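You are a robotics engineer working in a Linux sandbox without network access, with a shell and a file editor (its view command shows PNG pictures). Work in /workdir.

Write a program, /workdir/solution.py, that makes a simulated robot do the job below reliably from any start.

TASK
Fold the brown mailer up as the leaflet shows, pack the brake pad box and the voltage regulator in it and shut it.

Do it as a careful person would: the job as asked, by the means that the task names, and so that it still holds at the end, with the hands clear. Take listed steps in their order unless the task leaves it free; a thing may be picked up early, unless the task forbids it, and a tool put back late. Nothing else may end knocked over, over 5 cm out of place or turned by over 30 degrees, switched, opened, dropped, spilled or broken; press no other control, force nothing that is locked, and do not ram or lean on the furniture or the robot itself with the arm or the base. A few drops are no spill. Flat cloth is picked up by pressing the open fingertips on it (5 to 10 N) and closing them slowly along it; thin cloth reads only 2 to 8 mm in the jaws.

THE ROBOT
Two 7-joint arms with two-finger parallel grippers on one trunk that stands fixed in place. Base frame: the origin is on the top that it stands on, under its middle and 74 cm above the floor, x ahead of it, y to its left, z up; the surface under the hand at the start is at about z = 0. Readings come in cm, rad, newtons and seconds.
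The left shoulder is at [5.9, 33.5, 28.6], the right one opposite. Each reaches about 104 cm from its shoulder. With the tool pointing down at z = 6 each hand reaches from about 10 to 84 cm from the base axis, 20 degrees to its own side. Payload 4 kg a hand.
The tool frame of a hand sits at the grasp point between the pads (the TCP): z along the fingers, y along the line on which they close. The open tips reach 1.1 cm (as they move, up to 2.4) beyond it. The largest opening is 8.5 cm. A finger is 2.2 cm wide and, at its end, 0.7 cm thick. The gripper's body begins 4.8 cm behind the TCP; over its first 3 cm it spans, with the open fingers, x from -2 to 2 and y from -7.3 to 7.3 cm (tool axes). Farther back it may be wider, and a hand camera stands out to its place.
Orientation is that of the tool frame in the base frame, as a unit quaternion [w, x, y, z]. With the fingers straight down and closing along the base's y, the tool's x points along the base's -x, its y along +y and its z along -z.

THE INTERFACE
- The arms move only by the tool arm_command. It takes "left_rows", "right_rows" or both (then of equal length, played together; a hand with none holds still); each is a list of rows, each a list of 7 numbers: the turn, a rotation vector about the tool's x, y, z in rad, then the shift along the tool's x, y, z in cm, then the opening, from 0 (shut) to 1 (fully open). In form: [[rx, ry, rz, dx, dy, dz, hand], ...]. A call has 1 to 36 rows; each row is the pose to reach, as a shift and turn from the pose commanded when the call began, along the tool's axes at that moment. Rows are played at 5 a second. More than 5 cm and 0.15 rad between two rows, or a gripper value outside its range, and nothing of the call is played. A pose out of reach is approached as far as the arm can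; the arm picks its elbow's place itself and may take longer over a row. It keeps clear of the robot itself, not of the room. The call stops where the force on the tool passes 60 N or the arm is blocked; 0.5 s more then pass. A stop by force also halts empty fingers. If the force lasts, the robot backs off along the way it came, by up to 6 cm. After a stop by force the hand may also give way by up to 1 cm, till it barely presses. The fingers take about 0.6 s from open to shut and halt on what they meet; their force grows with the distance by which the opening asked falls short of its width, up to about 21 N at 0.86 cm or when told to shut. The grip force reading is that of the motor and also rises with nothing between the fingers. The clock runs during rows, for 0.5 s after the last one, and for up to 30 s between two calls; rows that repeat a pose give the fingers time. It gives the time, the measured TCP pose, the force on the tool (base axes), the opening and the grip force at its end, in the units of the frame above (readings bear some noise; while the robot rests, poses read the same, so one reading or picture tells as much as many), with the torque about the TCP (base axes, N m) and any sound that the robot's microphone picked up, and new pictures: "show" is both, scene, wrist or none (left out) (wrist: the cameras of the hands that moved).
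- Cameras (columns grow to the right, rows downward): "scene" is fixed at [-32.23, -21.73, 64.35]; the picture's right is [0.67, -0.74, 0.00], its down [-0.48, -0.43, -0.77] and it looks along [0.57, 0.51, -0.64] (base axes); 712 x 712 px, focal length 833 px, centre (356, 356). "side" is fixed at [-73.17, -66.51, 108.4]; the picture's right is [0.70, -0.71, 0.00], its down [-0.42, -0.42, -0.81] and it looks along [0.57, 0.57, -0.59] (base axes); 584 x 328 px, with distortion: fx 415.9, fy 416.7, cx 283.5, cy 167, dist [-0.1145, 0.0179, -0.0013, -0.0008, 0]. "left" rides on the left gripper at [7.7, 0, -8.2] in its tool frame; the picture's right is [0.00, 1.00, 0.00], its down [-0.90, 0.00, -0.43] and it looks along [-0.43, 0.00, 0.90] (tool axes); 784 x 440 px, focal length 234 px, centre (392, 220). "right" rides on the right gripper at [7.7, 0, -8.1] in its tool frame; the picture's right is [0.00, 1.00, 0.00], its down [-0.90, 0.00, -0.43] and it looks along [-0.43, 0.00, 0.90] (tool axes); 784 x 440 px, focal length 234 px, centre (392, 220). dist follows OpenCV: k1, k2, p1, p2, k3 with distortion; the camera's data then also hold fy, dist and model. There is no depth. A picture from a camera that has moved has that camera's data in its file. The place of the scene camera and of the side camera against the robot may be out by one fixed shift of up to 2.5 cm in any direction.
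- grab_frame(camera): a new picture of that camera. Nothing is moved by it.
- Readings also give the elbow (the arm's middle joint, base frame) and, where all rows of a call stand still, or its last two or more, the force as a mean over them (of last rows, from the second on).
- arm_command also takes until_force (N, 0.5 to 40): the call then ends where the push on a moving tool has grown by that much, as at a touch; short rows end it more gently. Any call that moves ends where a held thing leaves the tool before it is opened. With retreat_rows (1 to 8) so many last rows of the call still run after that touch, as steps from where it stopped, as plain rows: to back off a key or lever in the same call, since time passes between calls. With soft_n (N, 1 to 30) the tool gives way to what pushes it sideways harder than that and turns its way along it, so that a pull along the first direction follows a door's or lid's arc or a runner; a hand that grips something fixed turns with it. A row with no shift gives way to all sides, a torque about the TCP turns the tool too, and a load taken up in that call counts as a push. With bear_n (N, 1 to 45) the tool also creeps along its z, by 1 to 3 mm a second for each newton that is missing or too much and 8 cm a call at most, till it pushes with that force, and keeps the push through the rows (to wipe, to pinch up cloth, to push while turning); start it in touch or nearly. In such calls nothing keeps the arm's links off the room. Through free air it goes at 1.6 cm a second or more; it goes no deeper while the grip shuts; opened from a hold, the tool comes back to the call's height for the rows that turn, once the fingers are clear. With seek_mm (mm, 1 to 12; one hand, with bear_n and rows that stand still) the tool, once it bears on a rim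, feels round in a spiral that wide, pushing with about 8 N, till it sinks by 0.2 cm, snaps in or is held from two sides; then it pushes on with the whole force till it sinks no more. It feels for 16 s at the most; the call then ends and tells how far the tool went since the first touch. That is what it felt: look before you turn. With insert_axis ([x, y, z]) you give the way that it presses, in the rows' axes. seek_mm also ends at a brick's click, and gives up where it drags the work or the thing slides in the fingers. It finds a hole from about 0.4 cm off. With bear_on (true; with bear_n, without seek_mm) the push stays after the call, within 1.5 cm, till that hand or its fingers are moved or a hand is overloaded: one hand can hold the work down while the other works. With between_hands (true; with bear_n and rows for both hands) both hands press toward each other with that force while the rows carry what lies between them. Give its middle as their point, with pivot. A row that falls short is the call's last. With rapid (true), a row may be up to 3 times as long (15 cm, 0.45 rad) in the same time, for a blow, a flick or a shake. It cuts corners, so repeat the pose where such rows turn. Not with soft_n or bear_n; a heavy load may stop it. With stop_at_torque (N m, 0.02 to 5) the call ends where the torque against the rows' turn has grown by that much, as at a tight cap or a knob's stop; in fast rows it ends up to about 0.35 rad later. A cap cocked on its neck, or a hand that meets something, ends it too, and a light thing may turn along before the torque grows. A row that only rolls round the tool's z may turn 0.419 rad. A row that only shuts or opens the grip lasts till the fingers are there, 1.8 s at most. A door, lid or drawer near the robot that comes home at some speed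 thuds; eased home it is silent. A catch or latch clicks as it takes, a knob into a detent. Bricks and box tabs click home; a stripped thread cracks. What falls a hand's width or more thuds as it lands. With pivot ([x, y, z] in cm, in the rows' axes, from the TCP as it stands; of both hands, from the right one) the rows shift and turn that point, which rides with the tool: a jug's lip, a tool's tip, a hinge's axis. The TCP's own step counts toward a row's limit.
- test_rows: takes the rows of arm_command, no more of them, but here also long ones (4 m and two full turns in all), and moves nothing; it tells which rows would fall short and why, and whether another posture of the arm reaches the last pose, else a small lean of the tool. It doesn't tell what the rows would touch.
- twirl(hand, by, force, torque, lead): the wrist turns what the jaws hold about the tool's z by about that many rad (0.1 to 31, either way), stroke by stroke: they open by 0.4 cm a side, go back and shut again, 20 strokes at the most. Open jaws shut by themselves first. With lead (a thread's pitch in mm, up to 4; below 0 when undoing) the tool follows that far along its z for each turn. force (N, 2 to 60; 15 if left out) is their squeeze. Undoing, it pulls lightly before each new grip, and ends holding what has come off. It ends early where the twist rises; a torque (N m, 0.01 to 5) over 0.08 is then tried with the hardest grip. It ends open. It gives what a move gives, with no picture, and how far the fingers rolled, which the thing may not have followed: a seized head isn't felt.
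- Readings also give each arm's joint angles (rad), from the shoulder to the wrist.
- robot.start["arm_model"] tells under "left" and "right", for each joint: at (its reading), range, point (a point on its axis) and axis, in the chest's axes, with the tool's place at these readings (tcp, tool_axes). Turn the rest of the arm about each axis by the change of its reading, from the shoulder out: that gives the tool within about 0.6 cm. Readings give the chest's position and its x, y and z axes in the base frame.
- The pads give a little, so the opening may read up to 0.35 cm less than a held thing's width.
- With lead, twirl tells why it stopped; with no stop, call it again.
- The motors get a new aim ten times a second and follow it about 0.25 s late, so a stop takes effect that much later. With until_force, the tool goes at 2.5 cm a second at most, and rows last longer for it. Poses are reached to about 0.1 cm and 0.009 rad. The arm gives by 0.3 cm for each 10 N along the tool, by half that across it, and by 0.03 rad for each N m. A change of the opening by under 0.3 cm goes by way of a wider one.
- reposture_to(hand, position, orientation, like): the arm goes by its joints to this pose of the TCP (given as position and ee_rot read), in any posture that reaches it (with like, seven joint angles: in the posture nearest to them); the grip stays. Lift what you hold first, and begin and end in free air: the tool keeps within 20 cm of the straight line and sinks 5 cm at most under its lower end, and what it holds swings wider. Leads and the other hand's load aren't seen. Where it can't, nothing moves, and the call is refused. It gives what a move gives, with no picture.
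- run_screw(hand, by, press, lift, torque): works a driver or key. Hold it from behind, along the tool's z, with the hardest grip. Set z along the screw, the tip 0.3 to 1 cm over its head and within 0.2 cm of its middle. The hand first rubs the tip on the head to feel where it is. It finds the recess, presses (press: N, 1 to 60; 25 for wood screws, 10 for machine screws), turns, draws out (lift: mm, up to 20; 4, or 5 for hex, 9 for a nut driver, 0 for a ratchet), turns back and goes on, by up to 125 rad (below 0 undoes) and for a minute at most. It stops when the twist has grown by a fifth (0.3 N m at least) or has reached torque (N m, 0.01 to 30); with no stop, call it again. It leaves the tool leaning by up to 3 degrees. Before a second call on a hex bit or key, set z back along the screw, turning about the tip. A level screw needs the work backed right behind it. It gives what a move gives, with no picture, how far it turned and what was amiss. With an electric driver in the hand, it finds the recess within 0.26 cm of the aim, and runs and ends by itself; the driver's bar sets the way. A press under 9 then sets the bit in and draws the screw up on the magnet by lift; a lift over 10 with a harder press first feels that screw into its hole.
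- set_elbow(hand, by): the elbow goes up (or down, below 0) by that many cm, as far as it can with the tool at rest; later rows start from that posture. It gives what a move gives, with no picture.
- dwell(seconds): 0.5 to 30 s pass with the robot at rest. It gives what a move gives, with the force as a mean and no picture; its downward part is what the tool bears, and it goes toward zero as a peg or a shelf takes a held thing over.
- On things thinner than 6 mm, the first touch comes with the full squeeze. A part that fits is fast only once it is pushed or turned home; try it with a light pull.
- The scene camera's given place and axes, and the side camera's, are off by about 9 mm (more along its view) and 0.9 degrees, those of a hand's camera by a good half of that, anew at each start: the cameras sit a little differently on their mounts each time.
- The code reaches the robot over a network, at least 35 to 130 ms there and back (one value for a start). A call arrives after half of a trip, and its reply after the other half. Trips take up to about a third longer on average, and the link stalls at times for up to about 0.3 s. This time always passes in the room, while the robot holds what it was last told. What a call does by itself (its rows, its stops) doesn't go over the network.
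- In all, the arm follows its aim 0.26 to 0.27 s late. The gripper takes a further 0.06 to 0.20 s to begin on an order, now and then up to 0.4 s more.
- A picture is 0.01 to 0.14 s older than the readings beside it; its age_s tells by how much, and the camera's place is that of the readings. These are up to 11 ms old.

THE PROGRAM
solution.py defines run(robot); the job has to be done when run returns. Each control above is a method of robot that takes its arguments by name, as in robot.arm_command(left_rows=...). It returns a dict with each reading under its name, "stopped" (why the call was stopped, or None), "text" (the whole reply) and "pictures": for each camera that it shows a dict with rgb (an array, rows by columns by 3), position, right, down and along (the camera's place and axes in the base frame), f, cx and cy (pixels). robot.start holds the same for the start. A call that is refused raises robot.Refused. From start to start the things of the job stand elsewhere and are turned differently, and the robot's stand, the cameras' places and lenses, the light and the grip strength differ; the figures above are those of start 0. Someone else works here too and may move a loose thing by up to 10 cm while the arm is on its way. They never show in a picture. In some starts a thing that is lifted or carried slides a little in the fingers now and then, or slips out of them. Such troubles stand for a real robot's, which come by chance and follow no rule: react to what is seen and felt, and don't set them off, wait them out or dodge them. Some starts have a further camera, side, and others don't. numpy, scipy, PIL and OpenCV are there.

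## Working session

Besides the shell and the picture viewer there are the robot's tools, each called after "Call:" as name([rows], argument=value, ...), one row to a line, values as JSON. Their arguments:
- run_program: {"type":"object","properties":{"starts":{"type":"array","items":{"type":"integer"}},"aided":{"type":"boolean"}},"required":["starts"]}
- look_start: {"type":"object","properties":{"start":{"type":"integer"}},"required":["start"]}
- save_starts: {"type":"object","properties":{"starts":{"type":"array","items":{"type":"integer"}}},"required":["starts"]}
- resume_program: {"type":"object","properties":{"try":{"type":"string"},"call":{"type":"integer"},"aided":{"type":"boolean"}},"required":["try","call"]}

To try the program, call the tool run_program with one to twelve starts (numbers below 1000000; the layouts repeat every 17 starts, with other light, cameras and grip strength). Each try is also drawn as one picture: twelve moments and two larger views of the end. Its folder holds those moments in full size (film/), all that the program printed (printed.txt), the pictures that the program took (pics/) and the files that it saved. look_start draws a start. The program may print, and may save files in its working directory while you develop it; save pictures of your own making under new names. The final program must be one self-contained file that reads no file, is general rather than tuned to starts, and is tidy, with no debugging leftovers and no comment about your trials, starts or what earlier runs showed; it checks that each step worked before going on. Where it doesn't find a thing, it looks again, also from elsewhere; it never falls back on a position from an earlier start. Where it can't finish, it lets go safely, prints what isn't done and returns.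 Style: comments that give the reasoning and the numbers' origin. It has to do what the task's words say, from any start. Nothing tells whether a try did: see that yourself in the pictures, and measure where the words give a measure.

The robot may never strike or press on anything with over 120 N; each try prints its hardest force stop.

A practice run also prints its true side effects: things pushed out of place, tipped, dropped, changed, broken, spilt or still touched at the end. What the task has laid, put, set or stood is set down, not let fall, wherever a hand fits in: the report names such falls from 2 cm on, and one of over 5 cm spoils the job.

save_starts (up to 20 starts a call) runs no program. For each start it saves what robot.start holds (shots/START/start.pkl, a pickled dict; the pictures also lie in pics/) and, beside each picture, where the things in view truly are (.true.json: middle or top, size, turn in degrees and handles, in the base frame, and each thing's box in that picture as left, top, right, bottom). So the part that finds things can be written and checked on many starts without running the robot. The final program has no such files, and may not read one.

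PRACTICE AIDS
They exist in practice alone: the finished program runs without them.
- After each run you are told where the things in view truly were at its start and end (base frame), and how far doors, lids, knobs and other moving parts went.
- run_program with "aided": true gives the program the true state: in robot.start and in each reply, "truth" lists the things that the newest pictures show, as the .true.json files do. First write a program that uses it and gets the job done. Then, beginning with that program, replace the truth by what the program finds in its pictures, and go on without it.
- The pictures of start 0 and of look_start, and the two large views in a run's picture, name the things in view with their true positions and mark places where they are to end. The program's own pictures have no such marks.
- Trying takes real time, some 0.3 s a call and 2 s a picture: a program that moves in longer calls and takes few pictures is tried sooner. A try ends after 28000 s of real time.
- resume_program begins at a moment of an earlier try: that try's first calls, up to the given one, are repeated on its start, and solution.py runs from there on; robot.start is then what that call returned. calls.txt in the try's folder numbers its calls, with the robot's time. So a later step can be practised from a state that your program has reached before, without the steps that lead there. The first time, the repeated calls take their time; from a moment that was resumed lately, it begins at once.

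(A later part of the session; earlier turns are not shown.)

```bash
cd /workdir/dev && cat sight.py; cat dbg.py
```

```text
# ---------------------------------------------------------------------------------------------------------------
# The mailer. Its own frame has the origin under the middle of its floor, x toward the lid and y to the left.
# All sizes are measured on the flat blank, in cm.

CARD = 0.3
MID = CARD / 2
HALF_X, HALF_Y = 5.15, 8.82
WALL, LID, TUCK = 6.3, 9.96, 5.65
EAR_Y, WING_Y = 8.48, 7.7
SIDE_FLAP = 12.98
SIDE = {"left": 1, "right": -1}
ITEM_HEIGHT = 1.8
PITCH = 0.125


def cut_pattern():
    """The panels as (name, parent, outline). The crease to the parent runs from the last corner to the first."""
    def whole(half):
        return [(x, -y) for x, y in half] + half[::-1]

    def across(half):
        return half + [(-x, y) for x, y in half[::-1]]

    top, rim = HALF_X + WALL, HALF_X + WALL + LID
    ear = [(11.2, EAR_Y), (11.1, 10.7), (9.65, 13.18), (5.45, 13.18), (5.45, EAR_Y)]
    wing = [(20.75, WING_Y), (18.85, 13.04), (16, 13.04), (14.2, 11.8), (12.7, 10.25), (12, 8.9), (11.75, WING_Y)]
    panels = [("floor", None, whole([(-HALF_X, HALF_Y), (HALF_X, HALF_Y)])),
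              ("front wall", "floor", whole([(-HALF_X, EAR_Y), (-top, EAR_Y), (-top, 1.1), (-10.5, 0.5)])),
              ("back wall", "floor", whole([(HALF_X, EAR_Y), (top, EAR_Y)])),
              ("lid", "back wall", whole([(top, WING_Y), (rim, WING_Y)])),
              ("tuck", "lid", whole([(rim, 7.2), (25.35, 7.2), (26.45, 6.6), (rim + TUCK, 5.45)]))]
    for name, side in SIDE.items():
        for part, parent, outline in (("front ear", "front wall", [(-x, y) for x, y in ear]),
                                      ("back ear", "back wall", ear),
                                      ("outer wall", "floor", across([(5.3, HALF_Y), (5.3, 15.12)])),
                                      ("wall top", name + " outer wall", across([(4.85, 15.12), (4.85, 15.8)])),
                                      ("inner wall", name + " wall top", across([(4.85, 15.8), (4.55, 21.8)])),
                                      ("wing", "lid", wing)):
            panels.append((f"{name} {part}", parent, [(x, side * y) for x, y in outline]))
    return panels


class Panel:
    """One rigid piece of the blank, with points along its outline and the outward direction at each."""

    def __init__(self, parent, outline, all_outlines):
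        self.parent = parent
        self.corners = np.array([(x, y, MID) for x, y in outline])
        middle = self.corners.mean(0)
        ends = np.roll(self.corners, -1, 0)
        winding = np.sign(np.cross(self.corners - middle, ends - middle)[:, 2].sum())
        self.axis = winding * unit(self.corners[0] - self.corners[-1])
        samples = [(a + t * (b - a), winding * np.cross(unit(b - a), EZ)) for a, b in zip(self.corners, ends)
                   for t in np.linspace(0, 1, int(np.linalg.norm(b - a) / 0.6) + 2)[1:-1]]
        self.rim, self.outward = map(np.array, zip(*samples))
        self.crease = np.array([any(cv2.pointPolygonTest(np.float32(o), (x, y), False) > 0 for o in all_outlines)
                                for x, y, _ in self.rim + 0.02 * self.outward])
        self.within = (self.rim + 0.3 * (middle - self.rim))[::4]


PANELS = {name: Panel(parent, outline, [p[2] for p in cut_pattern()]) for name, parent, outline in cut_pattern()}
CREASES = list(PANELS)[1:]


def panel_frames(state):
    """Where each panel is, as (turn, shift) from the flat blank. `state` has x, y, yaw and an angle per crease."""
    frames = {"floor": (turn(EZ, state["yaw"]), vec(state["x"], state["y"], 0))}
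    for name, panel in PANELS.items():
        if panel.parent:
            R, t = frames[panel.parent]
            turned = R @ turn(panel.axis, state[name])
            frames[name] = turned, t + (R - turned) @ panel.corners[0]
    return frames


# ---------------------------------------------------------------------------------------------------------------
# Seeing.

def ramp(a, low, high):
    return np.clip((a - low) / (high - low), 0, 1)


def sample(image, pixels):
    """The image at pixels (..., 2), zero outside it."""
    return ndimage.map_coordinates(image, [pixels[..., 1], pixels[..., 0]], order=1)


class Camera:
    """What is learnt about a camera: how it is off its stated place (shift, turn), and the table's colour in it."""

    def __init__(self, shift, twist):
        self.doubt = np.repeat([shift, twist], 3)
        self.error = np.zeros(6)
        self.table = None


class View:
    """One picture, with the colours taken relative to the grey table so that the camera's cast drops out."""

    def __init__(self, picture, camera, balls):
        self.camera, self.f = camera, picture["f"]
        self.centre = vec(picture["cx"], picture["cy"]) - 0.5
        self.eye = np.array(picture["position"], float)
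        self.axes = np.array([picture[k] for k in ("right", "down", "along")], float)
        rgb = np.asarray(picture["rgb"], np.float32) + 4
        self.open = np.ones(rgb.shape[:2], np.float32)
        self.hide(balls)
        if camera.table is None:
            camera.table = self.table_colour(rgb)
        r, g, b = np.moveaxis(rgb / camera.table, 2, 0)
        self.light, self.tint = g, r - b
        r, g, b = (np.log(cv2.GaussianBlur(c, (0, 0), 0.8)) for c in (r, g, b))
        # As logarithms, kraft card has red over blue near 0.65, and green midway between them. In red print,
        # even where glare makes it pink, green is as low as blue.
        self.red = ramp(r + b - 2 * g, 0.18, 0.35) * ramp(r - g, 0.15, 0.3) * self.open
        self.card = ramp(r - b, 0.25, 0.45) * (1 - self.red) * ramp(self.light, 0.12, 0.2)
        self.grey = 1 - ramp(np.maximum(abs(r - b), abs(r - g)), 0.25, 0.4)

    def table_colour(self, rgb):
        """The table is the least warm of the large surfaces before the robot."""
        pixels = self.project(grid((-5, 40), (-25, 70), 0.5, 0))
        shown = sample(self.open, pixels) > 0.99
        colours = np.column_stack([sample(cv2.blur(rgb[..., k], (3, 3)), pixels)[shown] for k in range(3)])
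        colours = colours[colours[:, 1] > 0.5 * np.median(colours[:, 1])]
        warmth = np.log(colours[:, 0] / colours[:, 2])
        return np.median(colours[abs(warmth - np.percentile(warmth, 20)) < 0.08], 0)

    def hide(self, balls):
        """Blank out the robot."""
        for ball in balls:
            ray = ball[:3] - self.eye
            if ray @ self.axes[2] > ball[3]:
                u = unit(np.cross(ray, self.axes[1]))
                ring = [cos(a) * u + sin(a) * np.cross(unit(ray), u) for a in range(0, 360, 45)]
                outline = self.project(ball[:3] + (1.1 * ball[3] + 0.4) * np.array(ring))
                cv2.fillConvexPoly(self.open, np.int32(outline), 0)

    def project(self, points):
        error = self.camera.error
        local = ((points - self.eye) @ self.axes.T - error[:3]) @ Rot.from_rotvec(error[3:]).as_matrix()
        return self.centre + self.f * local[..., :2] / np.maximum(local[..., 2:], 0.5)

    def relative(self, hand, local):
        """Put the view into the frame in which the hand, now at the pose `hand`, has the pose `local`."""
        R = local.R @ hand.R.T
        self.eye, self.axes = local.p + R @ (self.eye - hand.p), self.axes @ R.T
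        return self

    def plan(self, image, points):
        """The image as it lies on the given points, zero where the robot hides them."""
        return sample(image * self.open, self.project(points))

    def cover(self, frames):
        """The pixels that the mailer would fill."""
        mask = np.zeros(self.open.shape, np.float32)
        for name, (R, t) in frames.items():
            cv2.fillPoly(mask, [np.int32(8 * self.project(PANELS[name].corners @ R.T + t))], 1, shift=3)
        return mask

    def outline(self, frames):
        """Points of the mailer's silhouette: {panel: flat points}, and their pixels and normals in the picture."""
        mask, flat, pixels, normals = self.cover(frames), {}, [], []
        for name, (R, t) in frames.items():
            panel = PANELS[name]
            ray = R.T @ (self.eye - t) - panel.rim
            along = np.cross(EZ, panel.outward)
            aside = np.cross(along, ray) * np.sign(ray[:, 2:])
            aside /= np.linalg.norm(aside, axis=1, keepdims=True) + 1e-9
            # A cut edge is dark, so the brown ends with the face that looks at the camera; a crease is round.
            points = panel.rim + MID * np.where(panel.crease[:, None], aside, np.sign(ray[:, 2:]) * EZ)
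            here, ahead, out = (self.project(p @ R.T + t) for p in (points, points + 0.2 * along, points + 0.2 * aside))
            normal = (ahead - here) @ [[0, 1], [-1, 0]]
            normal *= (np.sign(((out - here) * normal).sum(1)) / (np.linalg.norm(normal, axis=1) + 1e-9))[:, None]
            shown = np.all([sample(mask, out + k * normal) < 0.5 for k in (1, 3, 5)]
                           + [sample(self.open, here + k * normal) > 0.99 for k in (-4, 4)], 0)
            flat[name] = points[shown]
            pixels.append(here[shown])
            normals.append(normal[shown])
        return flat, np.vstack(pixels), np.vstack(normals)

    def card_edge(self, pixels, normals, reach):
        """How far along each normal the card ends, within `reach` pixels; NaN where it doesn't."""
        offsets = np.arange(-reach - 3, reach + 3.1, 0.5)
        line = pixels[:, None] + offsets[:, None] * normals[:, None]
        step = ndimage.correlate1d(sample(self.card, line), np.r_[np.ones(6), 0, -np.ones(6)] / 6, 1, mode="nearest")
        step *= ndimage.minimum_filter1d(sample(self.open, line), 13, 1) > 0.99
        best = np.argmax((step - 0.3 * abs(offsets) / reach)[:, 6:-6], 1) + 6
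        near = abs(offsets - offsets[best, None]) <= 2
        fall = np.maximum(0, -np.gradient(sample(self.tint, line), axis=1)) ** 2 * near + 1e-12 * near
        return np.where(step[np.arange(len(best)), best] > 0.5, fall @ offsets / fall.sum(1), np.nan)


def grid(xs, ys, pitch, z):
    x, y = np.meshgrid(np.arange(*xs, pitch), np.arange(*ys, pitch), indexing="ij")
    return np.dstack([x, y, np.full(x.shape, z)])


def search_place(views, state, reach, swing):
    """The state moved to where, within `reach` cm and `swing` degrees, it is brown inside and not around."""
    frames, pitch = panel_frames(state), max(reach / 18, 0.6)
    origin = vec(state["x"], state["y"], 0)
    shifts = grid((-reach, reach), (-reach, reach), pitch, 0).reshape(-1, 1, 3)
    yaws = np.arange(-swing, swing + 1, 4 * pitch)
    inner = np.vstack([PANELS[n].within @ R.T + t for n, (R, t) in frames.items()])
    ring = np.vstack([(PANELS[n].rim + 1.5 * PANELS[n].outward)[::3] @ R.T + t for n, (R, t) in frames.items()])
    score = np.zeros((len(yaws), len(shifts)))
    for view in views:
        vote = (2 * view.card - 1) * view.open
        outer = ring[sample(view.cover(frames), view.project(ring)) < 0.5]
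        for k, yaw in enumerate(yaws):
            for points, sign in ((inner, 1), (outer, -1)):
                score[k] += sign * sample(vote, view.project((points - origin) @ turn(EZ, yaw).T + origin + shifts)).mean(1)
    k, j = np.unravel_index(score.argmax(), score.shape)
    return dict(state, x=origin[0] + shifts[j, 0, 0], y=origin[1] + shifts[j, 0, 1], yaw=state["yaw"] + yaws[k])


def search_angles(views, state, ranges):
    """Set each crease in `ranges` to the angle that covers the most card and the least else; ties keep the old."""
    def score(name, angle):
        frames = panel_frames({**state, name: angle})
        area = sum((view.cover(frames) * vote).sum() for view, vote in zip(views, votes))
        return area / len(views) - 0.02 * abs(angle - expected[name])

    expected, middle = state, vec(state["x"], state["y"], 3)
    votes = [(2 * v.card - 1) * v.open * (np.linalg.norm(v.eye - middle) / v.f) ** 2 for v in views]
    for name in 2 * list(ranges):
        angles = [state[name], *np.arange(*ranges[name], 6.0)]
        state = {**state, name: max(angles, key=lambda angle: score(name, angle))}
    return state


def fit_outline(views, state, doubt, cameras=()):
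    """Fit the entries named in `doubt`, and the cameras' errors, to the card's edges by robust least squares.

    Gives the new state and the share of the visible outline that was found where that state has it."""
    def unpack(numbers):
        for k, camera in enumerate(cameras):
            camera.error = numbers[len(doubt) + 6 * k:][:6]
        return {**state, **dict(zip(doubt, numbers))}

    def positions(numbers):
        frames = panel_frames(unpack(numbers))
        return np.concatenate([(v.project(np.vstack([flat[n] @ R.T + t for n, (R, t) in frames.items()])) * normals).sum(1)
                               for v, (flat, _, normals) in zip(views, outlines)])

    numbers = prior = np.concatenate([[state[k] for k in doubt]] + [c.error for c in cameras])
    scale = np.concatenate([list(doubt.values())] + [c.doubt for c in cameras])
    for reach in (20, 14, 9, 6, 4, 3, 3):
        outlines = [view.outline(panel_frames(unpack(numbers))) for view in views]
        miss = np.concatenate([v.card_edge(pixels, normals, reach) for v, (_, pixels, normals) in zip(views, outlines)])
        found, miss = ~np.isnan(miss), np.nan_to_num(miss)
        now = positions(numbers)
        J = np.column_stack([(positions(numbers + 1e-3 * d) - now) * 1e3 for d in np.diag(scale)])
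        change = np.zeros(len(numbers))
        for spread in reach * vec(0.5, 0.3, 0.2):
            # Neighbouring points share their errors, so each counts for a quarter.
            weight = 0.25 * found / (spread ** 2 + (miss - J @ change) ** 2)
            change = np.linalg.solve(J.T * weight @ J + np.eye(len(numbers)), J.T @ (weight * miss) + (prior - numbers) / scale)
        numbers = numbers + change * scale
    return unpack(numbers), (found & (abs(miss) < 2)).sum() / max(len(miss), 40)


def rectangle(start, end, half_width, yaw):
    """A turned rectangle as an averaging kernel, and each cell's distance from its long axis."""
    cells = grid((-6.5, 6.51), (-6.5, 6.51), PITCH, 0)
    u, v, _ = np.moveaxis(cells @ turn(EZ, yaw), 2, 0)
    inside = ramp(np.min([u - start, end - u, half_width - abs(v)], 0), -PITCH / 2, PITCH / 2)
    return inside / inside.sum(), v


def mean_under(image, kernel):
    return cv2.filter2D(image, -1, np.float32(kernel), borderType=cv2.BORDER_CONSTANT)


def brake_box_match(view, points):
    """Its top is half red and half white, and neither lies around it."""
    red = view.plan(view.red, points)
    printed = np.maximum(red, view.plan(ramp(view.light, 1.2, 1.45) * (1 - view.card), points))

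    def match(yaw):
        top, wider = rectangle(-4.25, 4.25, 2.4, yaw)[0], rectangle(-5.25, 5.25, 3.4, yaw)[0]
        return mean_under(printed, 2.3 * (top - wider)) * ramp(mean_under(red, top), 0.1, 0.22)
    return match


def regulator_match(view, points):
    """Its six fins are bright stripes 0.8 cm apart, and its black connector sticks out at one end."""
    shade = np.log(sample(view.light, view.project(points)) + 0.15)
    stripes = np.clip((shade - cv2.GaussianBlur(shade, (0, 0), 0.4 / PITCH)) / 0.12, -1, 1)
    stripes *= view.plan(1 - view.red, points)
    dark = view.plan((1 - ramp(view.light, 0.4, 0.8)) * (1 - view.red), points)
    bright = view.plan(ramp(view.light, 1.05, 1.25), points)

    def match(yaw):
        body, across = rectangle(-2.75, 2.75, 2.4, yaw)
        fins = np.hypot(*(mean_under(stripes, 1.6 * body * wave(across / 0.8 * 360)) for wave in (sin, cos)))
        # Where the metal glints, the grooves shine too and the body is one bright patch.
        glint = mean_under(bright, 2 * (rectangle(-2.75, 2.75, 2.2, yaw)[0] - rectangle(-3.75, 3.75, 3.2, yaw)[0]))
        connector = mean_under(dark, rectangle(2.75, 4.05, 1, yaw)[0])
        return 0.7 * fins + connector * (0.3 * fins + 0.4 * np.maximum(glint, 0))
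    return match


def find_item(views, matcher, around, reach):
    """The best match of an item's top within `reach` of a point: (score, Place)."""
    def best(view, around, reach, yaws):
        points = grid(*((c - reach - 6, c + reach + 6) for c in around[:2]), PITCH, ITEM_HEIGHT)
        match = matcher(view, points)
        score, cell, yaw = max((score.max(), score.argmax(), yaw) for yaw in yaws for score in [match(yaw)])
        return score, Place(*points.reshape(-1, 3)[cell, :2], yaw), view

    _, place, view = max((best(v, around, reach, range(0, 360, 10)) for v in views), key=lambda found: found[0])
    return best(view, place.o, 1, place.yaw + np.arange(-7, 8))[:2]


def bare_table(views, points):
    """How far each point looks like the bare table, in the views that are nearest to it; 0 where none shows it."""
    weights = [v.plan(v.open, points) * (30 / np.linalg.norm(points - v.eye, axis=-1)) ** 8 for v in views]
    bare = [sample(v.grey * ramp(v.light, 0.3, 0.45) * (1 - ramp(v.light, 1.35, 1.55)), v.project(points))
            for v in views]
    return np.sum(np.multiply(weights, bare), 0) / (np.sum(weights, 0) + 1e-6)


def find_leaflet(views, y):
    """The middle of the leaflet's foot, where the table turns white for 42 cm, with x pointing into it."""
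    def best(yaw):
        points = Place(42, y, yaw)(grid((-14, 14), (-40, 40), 0.2, 0))
        white = np.max([v.plan(ramp(v.light, 1.15, 1.45) * v.grey, points) for v in views], 0)
        rise = mean_under(white, np.outer(np.r_[np.full(12, -1 / 6), np.full(3, 1 / 3), np.zeros(10)], np.ones(210) / 210))
        return rise.max(), Place(*points.reshape(-1, 3)[rise.argmax(), :2], yaw)

    return max(map(best, range(-14, 15)), key=lambda found: found[0])


# ---------------------------------------------------------------- development hooks (not part of the final file)
import builtins, inspect, pickle, time as _time
_LOG=open('log.txt','w')
def log(*a): builtins.print(*a,file=_LOG,flush=True)
def print(*a): log('PRINT',*a); builtins.print(*a)
SHORT={'front wall':'F','back wall':'B','lid':'L','tuck flap':'T','left front ear':'lFe','right front ear':'rFe','left back ear':'lBe','right back ear':'rBe','left outer wall':'lO','left wall top':'lT','left inner wall':'lI','right outer wall':'rO','right wall top':'rT','right inner wall':'rI','left lid wing':'lW','right lid wing':'rW'}
PIV={'front wall':(-5.14,0),'back wall':(5.16,0),'left outer wall':(0.02,8.82),'right outer wall':(0.02,-8.82)}
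def true_state(r):
    T={t['name']:t for t in r.get('truth',[])}
    ang={v:T['brown mailer '+k]['now'] for k,v in SHORT.items() if 'brown mailer '+k in T}
    m=T.get('brown mailer')
    if not m: return None,ang,T
    c=np.array(m['centre'][:2]); z=np.exp(1j*np.radians(m['yaw']+90))*30
    for k,q in PIV.items():
        if 'brown mailer '+k in T:
            d=np.array(T['brown mailer '+k]['pivot'][:2])-c; z+=complex(*d)*complex(*q).conjugate()
    return np.array([c[0],c[1],np.degrees(np.angle(z))]),ang,T
_last={}
def truth_text(r):
    p,ang,T=true_state(r)
    if p is None: return ''
    s=f"box {p[0]:.1f} {p[1]:.1f} {p[2]:.0f}"+(f" tilt {T['brown mailer']['tilt']}" if T['brown mailer']['tilt'] else '')
    if s==_last.get('box'): s=''
    else: _last['box']=s
    for k,v in ang.items():
        if abs(v-_last.get(k,0))>=2: s+=f' {k}={v:.0f}'; _last[k]=v
    for k in ('brake pad box','voltage regulator','mailer leaflet'):
        if k in T:
            c=np.array(T[k]['centre'])
            if np.linalg.norm(c-_last.setdefault(k,c))>.45: s+=f" {k[:5]} {c} {T[k]['yaw']}"; _last[k]=c
    return s
def where():
    f=inspect.currentframe(); st=[]
    while f:
        if f.f_code.co_filename==where.__code__.co_filename and f.f_code.co_name not in('where','move','move_both','shift','_play','play','<lambda>','<listcomp>','_ways'): st.append(f'{f.f_code.co_name}:{f.f_lineno}')
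        f=f.f_back
    return st
def _play(self,paths,_f=Robot.play,**o):
    k=_f(self,paths,**o); n=self.now; s=f"{CALLS[0]} {where()[0]}"
    for h,p in paths.items():
        got=self.pose(h); e=got.p-p[-1].p; F=self.force(h); r=np.linalg.norm(rotvec(p[-1].R.T@got.R))
        s+=f" {h[0].upper()} {got.p.round(1)}"+(f" err{e.round(2)}" if np.linalg.norm(e)>.2 else '')+(f" rot{r:.2f}" if r>.025 else '')+(f" F{F.round()}" if np.linalg.norm(F)>2.2 else '')+f" w{got.gap:.2f}"
    extra=[l for l in n['text'].split('\n') if not l.startswith(('left_','right_','time','chest','left joints allow','right joints allow','stopped'))]
    st=(n['stopped'] or '')
    log(' ',re.sub(r'\.(?=[ \]])|(?<=[ \[]) +','',s),'touch' if 'as was asked' in st else 'STOP '+st[8:90] if st else '',' '.join(extra)[:260],'|',truth_text(n))
    return k
Robot.play=_play
def _ways(self,hand,poses,_f=Robot.ways):
    w=_f(self,hand,poses)
    if w[0][0]<.1 and where()[0].startswith('travel'): log('ROOM',hand,where()[1],round(w[0][0],2))
    return w
Robot.ways=_ways
SAVED=[]; CALLS=[0]; OVERRIDE=False; FROM=None; UPTO=None; TRUTH={}
class Counted:
    def __init__(s,r): s.r=r; s.start=r.start; s.Refused=r.Refused
    def __getattr__(s,k):
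        def f(**o):
            out=getattr(s.r,k)(**o); CALLS[0]+=1
            TRUTH.update({t['name']:t for t in out.get('truth',[])})
            if k=='reposture_to' and out['stopped']: log('REPOSTURE',out['stopped'][:150])
            return out
        return f
def truth(): return true_state({'truth':list(TRUTH.values())})
def _vinit(self,picture,camera,balls,_f=View.__init__):
    _f(self,picture,camera,balls); p=dict(picture); p['rgb']=cv2.imencode('.png',np.asarray(p['rgb'],np.uint8))[1]
    SAVED.append(dict(picture=p,cam=dict(vars(camera)),balls=balls))
View.__init__=_vinit
def true_dict():
    p,ang,T=truth()
    if p is None: return None
    return dict({k.replace(' flap','').replace('lid wing','wing'):ang.get(v,np.nan) for k,v in SHORT.items()},x=p[0],y=p[1],yaw=p[2])
ABBR={k.replace(' flap','').replace('lid wing','wing'):v for k,v in SHORT.items()}
def dump(kind,**more):
    pickle.dump(dict(more,views=SAVED[:],truth=true_dict(),things=dict(TRUTH),where=where()),open(f'{kind}{CALLS[0]:04d}.pkl','wb')); SAVED.clear()
QUAL=[0]
def fit_outline(*a,_f=fit_outline):
    out=_f(*a); QUAL.append(round(float(out[1]),2)); return out
def _look(self,views=None,_f=Job.look,**ranges):
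    before=dict(self.state); QUAL.clear(); SAVED[:]=SAVED[-len(views):] if views else []; t0=_time.time()
    try: seen=_f(self,views,**ranges)
    finally: dump('look',state=before,ranges=ranges)
    t=true_dict()
    s=f"  {CALLS[0]} LOOK q{QUAL} {seen['x']:.1f} {seen['y']:.1f} {seen['yaw']:.0f} "+' '.join(f'{ABBR[k]}={seen[k]:.0f}' for k in ranges)
    if t:
        s+=' ERR '+' '.join(f"{seen[k]-t[k]:.2f}" for k in ('x','y','yaw'))+' '+' '.join(f'{ABBR[k]}{seen[k]-t[k]:+.0f}' for k in CREASES if abs(seen[k]-t[k])>(3 if k in ranges else 9))
        if OVERRIDE: self.state.update({k:t[k] for k in ('x','y','yaw',*ranges)})
    log(s); return seen
Job.look=_look
def _spot(self,item,*a,_f=Job.spot_item):
    SAVED.clear(); before=vars(item.place)
    try: out=_f(self,item,*a)
    finally: dump('item',name=item.name,before=before)
    t=TRUTH.get(item.name); P=item.place
    log(f"  {CALLS[0]} ITEM {P.x:.1f} {P.y:.1f} {P.yaw}",f"ERR {P.local(t['centre'])[:2].round(2)} {(P.yaw-t['yaw']+90)%180-90}" if t else ''); return out
Job.spot_item=_spot
def _survey(self,_f=Job.survey):
    try: _f(self)
    finally: dump('survey')
    t=true_dict(); f=lambda P:f'({P.x:.1f} {P.y:.1f} {P.yaw:.0f})'
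    log('  SURVEY',QUAL[-1],f(self.box),[round(float(self.state[k]-t[k]),2) for k in ('x','y','yaw')] if t else '','leaflet',f(self.leaflet),'work',f(self.work),[f(i.place)+'>'+f(i.spot) for i in self.items])
Job.survey=_survey
def plain(a):
    if isinstance(a,(Pose,Place,Camera)): return (type(a).__name__,dict(vars(a)))
    if isinstance(a,Item): return ('Item',plain(dict(vars(a),matcher=a.matcher.__name__)))
    if isinstance(a,dict): return {k:plain(v) for k,v in a.items()}
    return [plain(v) for v in a] if isinstance(a,list) else a
def rich(a):
    if isinstance(a,tuple) and len(a)==2 and isinstance(a[0],str) and a[0] in('Pose','Place','Camera','Item'):
        o=object.__new__(globals()[a[0]]); vars(o).update(rich(a[1]))
        if a[0]=='Item': o.matcher=globals()[o.matcher]
        return o
    if isinstance(a,dict): return {k:rich(v) for k,v in a.items()}
    return [rich(v) for v in a] if isinstance(a,list) else a
def _steps(self,_f=Job.steps):
    out=_f(self)
    if FROM:
        import base64
        d=rich(pickle.loads(base64.b64decode(FROM))); out=out[[s[0] for s in out].index(d.pop('step')):]; self.bot.aim=d.pop('aim'); CALLS[0]=d.pop('calls'); vars(self).update(d)
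    return out
def _attempt(self,name,*a,_f=Job.attempt):
    pickle.dump(plain(dict({k:v for k,v in vars(self).items() if k!='bot'},aim=self.bot.aim,step=name,calls=CALLS[0])),open(f'step{CALLS[0]:04d}.pkl','wb'))
    log('STEP',CALLS[0],name,self.bot.now['time'],round(_time.time()-_T0))
    return False if UPTO and UPTO in name else _f(self,name,*a)
Job.attempt=_attempt
def _seat(self,item,*a,_f=Job.seat):
    SAVED.clear(); out=_f(self,item,*a); P=self.bot.pose('right'); dump('seat',name=item.name,hand=vars(P)); t=TRUTH.get(item.name)
    log(f'  {CALLS[0]} SEAT {out:.2f}',f"true {-(t['centre']-P.p)@P.R[:,0]:.2f}" if t else ''); return out
Job.seat=_seat
Job.steps=_steps; _T0=_time.time()
def run(robot,_f=run):
    import traceback
    try: _f(Counted(robot))
    except Exception: log(traceback.format_exc()); raise
    finally:
        t=true_dict(); log('END',CALLS[0],round(_time.time()-_T0),' '.join(f'{ABBR.get(k,k)}={v:.0f}' for k,v in (t or {}).items()))
```

```bash
cd /workdir/dev && ./L 050 | cut -c1-200 | grep -v "^PRINT" | head -60; grep -n "STEP.*back wall" ../runs/050_start28/log.txt ../runs/050_start25/log.txt ../runs/050_start13/log.txt
```

```text
== 050_start10
 steps 0 19 29 41 120 154 164 176 199 211 239 276 | worst looks [(0.25, '184'), (0.26, '61'), (0.27, '159')] [(0.68, '101'), (0.79, '89'), (0.82, '246')]
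END 425 1840 F=89 B=85 L=-22 T=4 lFe=89 rFe=89 lBe=90 rBe=89 lO=90 lT=94 lI=85 rO=90 rT=90 rI=90 lW=-0 rW=0 x=28 y=18 yaw=-1
== 050_start12
 steps 0 19 29 41 119 154 164 176 199 210 238 276 | worst looks [(0.23, '205'), (0.26, '88'), (0.4, '100')] [(0.54, '100'), (0.68, '170'), (0.7, '205')]
END 425 2003 F=88 B=85 L=-22 T=4 lFe=89 rFe=89 lBe=89 rBe=89 lO=90 lT=95 lI=85 rO=90 rT=91 rI=88 lW=-0 rW=-0 x=28 y=18 yaw=-0
== 050_start13
 steps 0 19 29 41 115 149 159 171 193 205 234 | worst looks [(0.15, '344'), (0.16, '47'), (0.17, '302')] [(0.58, '96'), (0.71, '250'), (0.73, '165')]
END 358 1838 F=88 B=84 L=-21 T=4 lFe=89 rFe=90 lBe=89 rBe=88 lO=90 lT=94 lI=85 rO=51 rT=48 rI=66 lW=-0 rW=0 x=28 y=18 yaw=-2
== 050_start14
 steps 0 19 29 41 106 139 149 160 183 194 221 261 | worst looks [(0.23, '178'), (0.23, '200'), (0.27, '87')] [(0.58, '87'), (0.74, '138'), (0.75, '155')]
END 410 1897 F=89 B=85 L=-22 T=4 lFe=89 rFe=90 lBe=89 rBe=90 lO=90 lT=93 lI=86 rO=90 rT=88 rI=91 lW=-0 rW=-0 x=28 y=18 yaw=-0
== 050_start15
 steps 0 19 29 | worst looks [] []
 40 park:286 L [36.7 -22.1 19.2] err[2.7 -70.11 -4.83] rot1.43 w6.42 left hand out of reach, approached as far as the arm can: row 4 (row 4: joint 4, 6 at its end (1 is at the shoulder); short by 1.5 
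 41 let_go:1059 L [36.6 -22.1 19.3] err[-3.31 0 -6.1 ] w8.05 left hand out of reach, approached as far as the arm can: row 4 (row 4: joint 4, 6 at its end (1 is at the shoulder); short by 1.3 cm and 0
 42 park:286 L [36.7 -22.1 19.4] err[2.69 -70.08 -4.64] rot1.44 w8.05 left hand out of reach, approached as far as the arm can: row 1 (row 1: joint 4, 6 at its end (1 is at the shoulder); short by 2.2
 43 park:286 R [35.2 -20.4 24.9] err[2.19 -10.42 0.86] rot0.19 F[-1 -4 2] w6.80 STOP in row 7 (left hand): the force on the tool passed its limit at 62 N (the readings stops so far: 1, the hardest at 
 44 park:286 R [34.2 -13.3 24 ] err[1.19 -3.32 -0.04] rot0.11 F[2 -11 -12] w8.44 STOP in row 4 (left hand): the arm was blocked (hand on the other arm); the commanded p the left forearm leant on somet
 45 let_go:1059 L [42.1 -15.1 21.1] err[2.14 6.98 -4.46] rot0.14 w8.50 left hand out of reach, approached as far as the arm can: row 5 (row 5: joint 6 at its end (1 is at the shoulder); short by 0.9 c
 46 park:286 L [42 -15 21.9] err[8.01 -62.98 -2.06] rot1.32 w8.50 left hand out of reach, approached as far as the arm can: row 1 (row 1: joint 6 at its end (1 is at the shoulder); short by 2.0 cm and
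 53 park:286 L [41.8 -14.9 22.9] err[7.84 -62.86 -1.08] rot1.32 w8.50 left hand out of reach, approached as far as the arm can: row 1 (row 1: joint 6 at its end (1 is at the shoulder); short by 1.1 cm
 54 let_go:1059 L [42.6 -14.5 24.1] err[-3.16 -0.11 -4.61] rot0.03 w8.50 left hand out of reach, approached as far as the arm can: row 5 (row 5: joint 6 at its end (1 is at the shoulder); short by 1.5
END 55 358 F=0 B=-0 L=-0 T=-0 lFe=-0 rFe=-0 lBe=0 rBe=0 lO=-0 lT=-0 lI=-0 rO=-0 rT=-0 rI=-0 lW=0 rW=0 x=10 y=16 yaw=8
== 050_start16
 steps 0 19 29 41 106 139 149 161 184 220 249 287 | worst looks [(0.16, '192'), (0.21, '394'), (0.23, '341')] [(0.47, '87'), (0.8, '138'), (0.8, '155')]
END 436 2001 F=88 B=85 L=-22 T=4 lFe=89 rFe=89 lBe=89 rBe=89 lO=90 lT=94 lI=85 rO=90 rT=88 rI=91 lW=-0 rW=-0 x=28 y=18 yaw=0
== 050_start17
 steps 0 19 29 53 118 151 161 172 195 207 235 315 | worst looks [(0.21, '251'), (0.21, '369'), (0.21, '422')] [(0.63, '99'), (0.7, '201'), (0.7, '87')]
END 464 2054 F=88 B=85 L=-22 T=4 lFe=89 rFe=90 lBe=89 rBe=90 lO=90 lT=94 lI=85 rO=90 rT=88 rI=92 lW=-0 rW=0 x=28 y=18 yaw=-1
== 050_start18
 steps 0 19 29 41 138 172 182 194 217 228 256 295 | worst looks [(0.25, '234'), (0.26, '119'), (5.97, '56')] [(0.32, '272'), (0.33, '56'), (0.34, '263')]
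END 444 2140 F=89 B=85 L=-22 T=4 lFe=89 rFe=89 lBe=89 rBe=90 lO=90 lT=95 lI=85 rO=90 rT=89 rI=91 lW=0 rW=-0 x=28 y=18 yaw=-0
== 050_start2
 steps 0 | worst looks [] []
END 19 206 F=nan B=-0 L=-0 T=-0 lFe=-0 rFe=nan lBe=0 rBe=0 lO=-0 lT=-0 lI=-0 rO=-0 rT=-0 rI=-0 lW=0 rW=0 x=16 y=54 yaw=5
== 050_start25
 steps 0 19 29 41 148 182 192 205 227 263 290 328 349 367 | worst looks [(0.16, '222'), (0.18, '56'), (0.29, '129')] [(0.67, '129'), (0.73, '198'), (0.73, '243')]
 448 travel:313 R [26.6 -1.2 24.1] err[3.31 -4.36 22.44] rot0.14 w5.54 right hand out of reach, approached as far as the arm can: row 4 (row 4: joint 4 at its end (1 is at the shoulder); short by 2.1 
 464 travel:313 R [26.1 -0.8 24.2] err[2.51 -3.95 23.28] rot0.12 w5.52 right hand out of reach, approached as far as the arm can: row 4 (row 4: joint 4 at its end (1 is at the shoulder); short by 1.6 
END 465 2435 F=85 B=91 L=91 T=88 lFe=89 rFe=90 lBe=90 rBe=90 lO=90 lT=94 lI=85 rO=90 rT=87 rI=92 lW=93 rW=101 x=28 y=18 yaw=-0
== 050_start28
 steps 0 19 33 45 210 244 280 292 314 325 351 390 | worst looks [(0.19, '497'), (0.2, '260'), (0.21, '300')] [(0.64, '191'), (0.76, '359'), (0.77, '444')]
END 539 2271 F=88 B=85 L=-21 T=4 lFe=89 rFe=89 lBe=89 rBe=90 lO=90 lT=94 lI=85 rO=90 rT=89 rI=91 lW=-0 rW=0 x=28 y=18 yaw=-1
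== 050_start3
 steps 0 19 29 41 120 153 163 174 197 209 237 277 | worst looks [(0.26, '101'), (0.26, '191'), (0.28, '215')] [(0.59, '101'), (0.76, '152'), (0.77, '331')]
END 426 1936 F=88 B=85 L=-21 T=4 lFe=90 rFe=90 lBe=90 rBe=90 lO=90 lT=92 lI=88 rO=90 rT=89 rI=90 lW=-0 rW=-0 x=28 y=18 yaw=-1
../runs/050_start28/log.txt:39:STEP 45 fold up the back wall 145.3 320
../runs/050_start25/log.txt:36:STEP 41 fold up the back wall 150.5 324
../runs/050_start13/log.txt:36:STEP 41 fold up the back wall 139.3 310
```

```bash
cd /workdir/dev && ./L 050_start28 52:85 | cut -c1-150; ./L 050_start14 44:62 | cut -c1-150; ./L 050_start10 52:72 | cut -c1-150
```

```text
== 050_start28
 53 bear:1033 R [26.9 22.2 2.3] w8.50
 54 bear:1035 R [27 22.2 1.8] err[0.01 0.01 -0.38] F[-1 -2 11] w8.50 | box 14.4 16.2 25
 55 draw_back:1071 R [23.8 22.2 1.8] err[0.44 0.03 0 ] F[5 -0 12] w8.50 | box 11.3 16.2 25
 56 lift:269 R [23.2 22.1 3 ] err[-0.53 -0.14 -0.8 ] w8.50 | box 11.0 16.1 25
 60 LOOK q[0.95] 11.1 16.2 25 ERR 0.09 0.07 -0.04
 65 LOOK q[0.96] 11.0 16.3 25 ERR 0.01 0.16 -0.08
 67 bear:1033 R [23.6 22.2 2.2] w8.50
 68 bear:1035 R [23.6 22.2 1.7] err[-0 0.11 -0.42] F[-2 -6 22] w8.50
ROOM left approach:1023 0.05
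 71 travel:313 L [34.6 26.8 10.4] w5.00 | box 11.0 16.2 25
 74 LOOK q[0.94] 11.0 16.3 25 ERR 0.05 0.07 0.06
 76 catch_edge:1105 L [34.6 26.8 2.9] w5.00
 77 catch_edge:1106 L [34.7 26.8 2.4] err[-0 0.01 0.55] w5.00 touch
 78 catch_edge:1108 L [33.8 26.4 2.5] err[0.99 0.45 0.07] w5.02 touch
 79 catch_edge:1111 L [33.6 26.3 2.6] err[0.1 0.02 0.18] F[2 1 5] w5.02
 80 catch_edge:1111 L [33.4 26.2 2.6] err[0.21 0.05 0.22] F[3 2 5] w5.10
 81 catch_edge:1111 L [33 26 2.6] err[0.14 0 0.23] F[3 1 4] w5.10
 82 catch_edge:1111 L [32.8 25.9 2.6] err[0.17 0.02 0.25] F[2 1 5] w5.10
 83 catch_edge:1111 L [32.4 25.7 2.6] err[0.11 -0.01 0.23] F[3 1 5] w5.10
 84 lift:1120 L [31.7 25.4 4.2] w4.98
 85 catch_edge:1105 L [34.7 26.8 3 ] w4.98
== 050_start14
 47 LOOK q[0.97] 5.6 15.7 -8 ERR 0.06 0.05 -0.03
 49 bear:1033 R [19.3 13.8 2.2] w8.50
 50 bear:1035 R [19.4 14 1.7] err[0.04 0.11 -0.43] F[-2 -5 22] w8.50
ROOM left approach:1023 0.05
 56 LOOK q[0.92] 5.6 15.6 -8 ERR 0.09 -0.15 0.30
 58 catch_edge:1105 L [31.1 11.8 3 ] w5.01
 59 catch_edge:1106 L [31.2 11.8 2.4] err[0.01 -0.01 0.58] w5.01 touch
 60 catch_edge:1108 L [30.2 12 2.5] err[1.05 -0.11 0.09] w5.03 touch
 61 catch_edge:1111 L [30.1 12 2.4] err[0.21 0 -0.01] F[4 0 0] w5.08
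 62 catch_edge:1111 L [30 12 2.4] err[0.42 -0.03 -0.04] F[7 0 1] w5.12
== 050_start10
 52 lift:269 R [21.3 20.5 3.1] err[-0.5 -0.13 -0.68] w8.50 | box 8.6 16.3 17
 56 LOOK q[0.97] 8.4 16.3 17 ERR -0.19 -0.00 0.03
 61 LOOK q[0.98] 8.3 16.3 17 ERR -0.26 0.04 0.00
 63 bear:1033 R [21.5 20.5 2.2] w8.50
 64 bear:1035 R [21.6 20.5 1.7] err[0.02 0.03 -0.4 ] F[-2 -6 22] w8.50 | box 8.6 16.4 17
ROOM left approach:1023 0.05
 70 LOOK q[0.86] 8.6 16.2 17 ERR -0.04 -0.23 -0.08
 72 catch_edge:1105 L [33.3 23.6 2.9] w4.96
```

```bash
cd /workdir/dev && for s in 10 12 13 14 16 17 18 25 28 3; do echo "== $s"; awk '/STEP.*back wall/{f=1} /STEP.*front wall/{f=0} f' ../runs/050_start$s/log.txt | grep -E "catch_edge:11(06|08|11)|lift:1120" | sed -E 's/ +/ /g; s/catch_edge:11//; s/err\[[^]]*\]//; s/w[0-9.]+//; s/\|.*//; s/^ [0-9]+ //; s/ L \[[-0-9.]+ +[-0-9.]+ +/ z/' | tr -d '\n' | sed -E 's/ +/ /g; s/touch//g; s/\]//g; s/06 z/\n 06 z/g' | cut -c1-170; echo; done
```

```text
== 10

 06 z2.4  08 z2.5  11 z2.4 F[4 2 -0 11 z2.5 F[7 4 -0 11 z2.4 F[7 5 0 lift:1120 z4.1 F[7 4 -2 

== 12

 06 z2.4  08 z2.5  11 z2.5 F[6 -1 -0 11 z2.5 F[8 -2 -0 lift:1120 z4.2 F[7 -2 -1 

== 13

 06 z2.4  08 z2.6 F[0 -0 3  11 z2.6 F[2 0 4 11 z2.6 F[3 1 5 11 z2.6 F[3 1 5 11 z2.6 F[3 1 5 11 z2.6 F[3 -0 4 lift:1120 z4.2 
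 06 z2.4  08 z2.4  11 z2.5 F[5 1 0 11 z2.5 F[7 3 -0 11 z2.5 F[8 3 -0 lift:1120 z4.1 F[7 0 -2 

== 14

 06 z2.4  08 z2.5  11 z2.4 F[4 0 0 11 z2.4 F[7 0 1 11 z2.5 F[10 0 -0 lift:1120 z4.1 F[8 -0 -1 

== 16

 06 z2.4  08 z2.4  11 z2.4 F[4 2 -0 11 z2.5 F[7 4 0 11 z2.4 F[9 5 0 lift:1120 z4.1 F[8 4 -2 

== 17

 06 z2.4  08 z2.4  11 z2.4 F[5 4 2 11 z2.4 F[6 5 -0 11 z2.4 F[7 7 0 lift:1120 z4.1 F[7 5 -1 

== 18

 06 z2.4  08 z2.5  11 z2.5 F[4 2 0 11 z2.4 F[7 4 -0 lift:1120 z4.2 F[8 3 -1 

== 25

 06 z2.4  08 z2.5  11 z2.6 F[1 1 5 11 z2.6 F[2 2 4 11 z2.6 F[1 0 2 11 z2.6 F[2 2 4 11 z2.6 F[2 2 5 lift:1120 z4.1 
 06 z2.4  08 z2.6 F[-0 -1 2  11 z2.6 F[1 1 5 11 z2.6 F[2 1 4 11 z2.6 F[2 1 5 11 z2.6 F[2 1 4 11 z2.6 F[2 1 5 lift:1120 z4.1 
 06 z2.4  08 z2.6 F[-1 0 2  11 z2.6 F[1 1 6 11 z2.6 F[3 1 5 11 z2.6 F[2 2 5 11 z2.6 F[4 2 7 11 z2.6 F[2 1 5 lift:1120 z4  
 06 z2.4  08 z2.5 F[2 2 1  11 z2.4 F[4 5 -0 11 z2.4 F[5 6 -0 lift:1120 z4.1 
 06 z2.4  08 z2.6 F[0 -0 3  11 z2.6 F[2 1 5 11 z2.6 F[2 1 5 11 z2.6 F[2 1 4 11 z2.6 F[4 2 7 11 z2.6 F[3 1 5 lift:1120 z4  
 06 z2.4  08 z2.4  11 z2.4 F[5 2 -0 11 z2.5 F[7 5 -1 11 z2.5 F[7 6 0 lift:1120 z4.2 F[7 6 -1 

== 28

 06 z2.4  08 z2.5  11 z2.6 F[2 1 5 11 z2.6 F[3 2 5 11 z2.6 F[3 1 4 11 z2.6 F[2 1 5 11 z2.6 F[3 1 5 lift:1120 z4.2 
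 06 z2.4  08 z2.6 F[0 0 2  11 z2.6 F[2 1 5 11 z2.6 F[3 1 5 11 z2.6 F[3 1 4 11 z2.6 F[2 1 4 11 z2.6 F[3 1 4 lift:1120 z4.1 
 06 z2.4  08 z2.5  11 z2.5 F[4 4 -0 11 z2.6 F[3 2 5 11 z2.6 F[2 1 4 11 z2.6 F[3 1 5 11 z2.6 F[3 0 5 lift:1120 z4.1 
 06 z2.4  08 z2.6 F[1 -0 5  11 z2.6 F[3 2 5 11 z2.6 F[4 2 6 11 z2.6 F[4 1 6 11 z2.6 F[3 1 6 11 z2.6 F[3 1 5 lift:1120 z4.1 
 06 z2.4  08 z2.6 F[-1 -0 4  11 z2.6 F[3 1 4 11 z2.6 F[3 1 5 11 z2.6 F[2 1 4 11 z2.6 F[3 1 4 11 z2.6 F[3 1 4 lift:1120 z4.1 
 06 z2.4  08 z2.6 F[-1 -1 2  11 z2.6 F[2 2 5 11 z2.6 F[3 1 5 11 z2.6 F[3 1 4 11 z2.6 F[2 1 4 11 z2.6 F[3 1 4 lift:1120 z4.1 
 06 z2.4  08 z2.4  11 z2.4 F[4 4 1 11 z2.5 F[6 5 -0 11 z2.5 F[6 5 1 11 z2.4 F[7 7 0 lift:1120 z4.1 F[7 6 -1 

== 3

 06 z2.4  08 z2.4  11 z2.4 F[5 -0 -0 11 z2.4 F[7 -1 -0 11 z2.5 F[8 -1 -0 lift:1120 z4.1 F[8 -2 -2 
```

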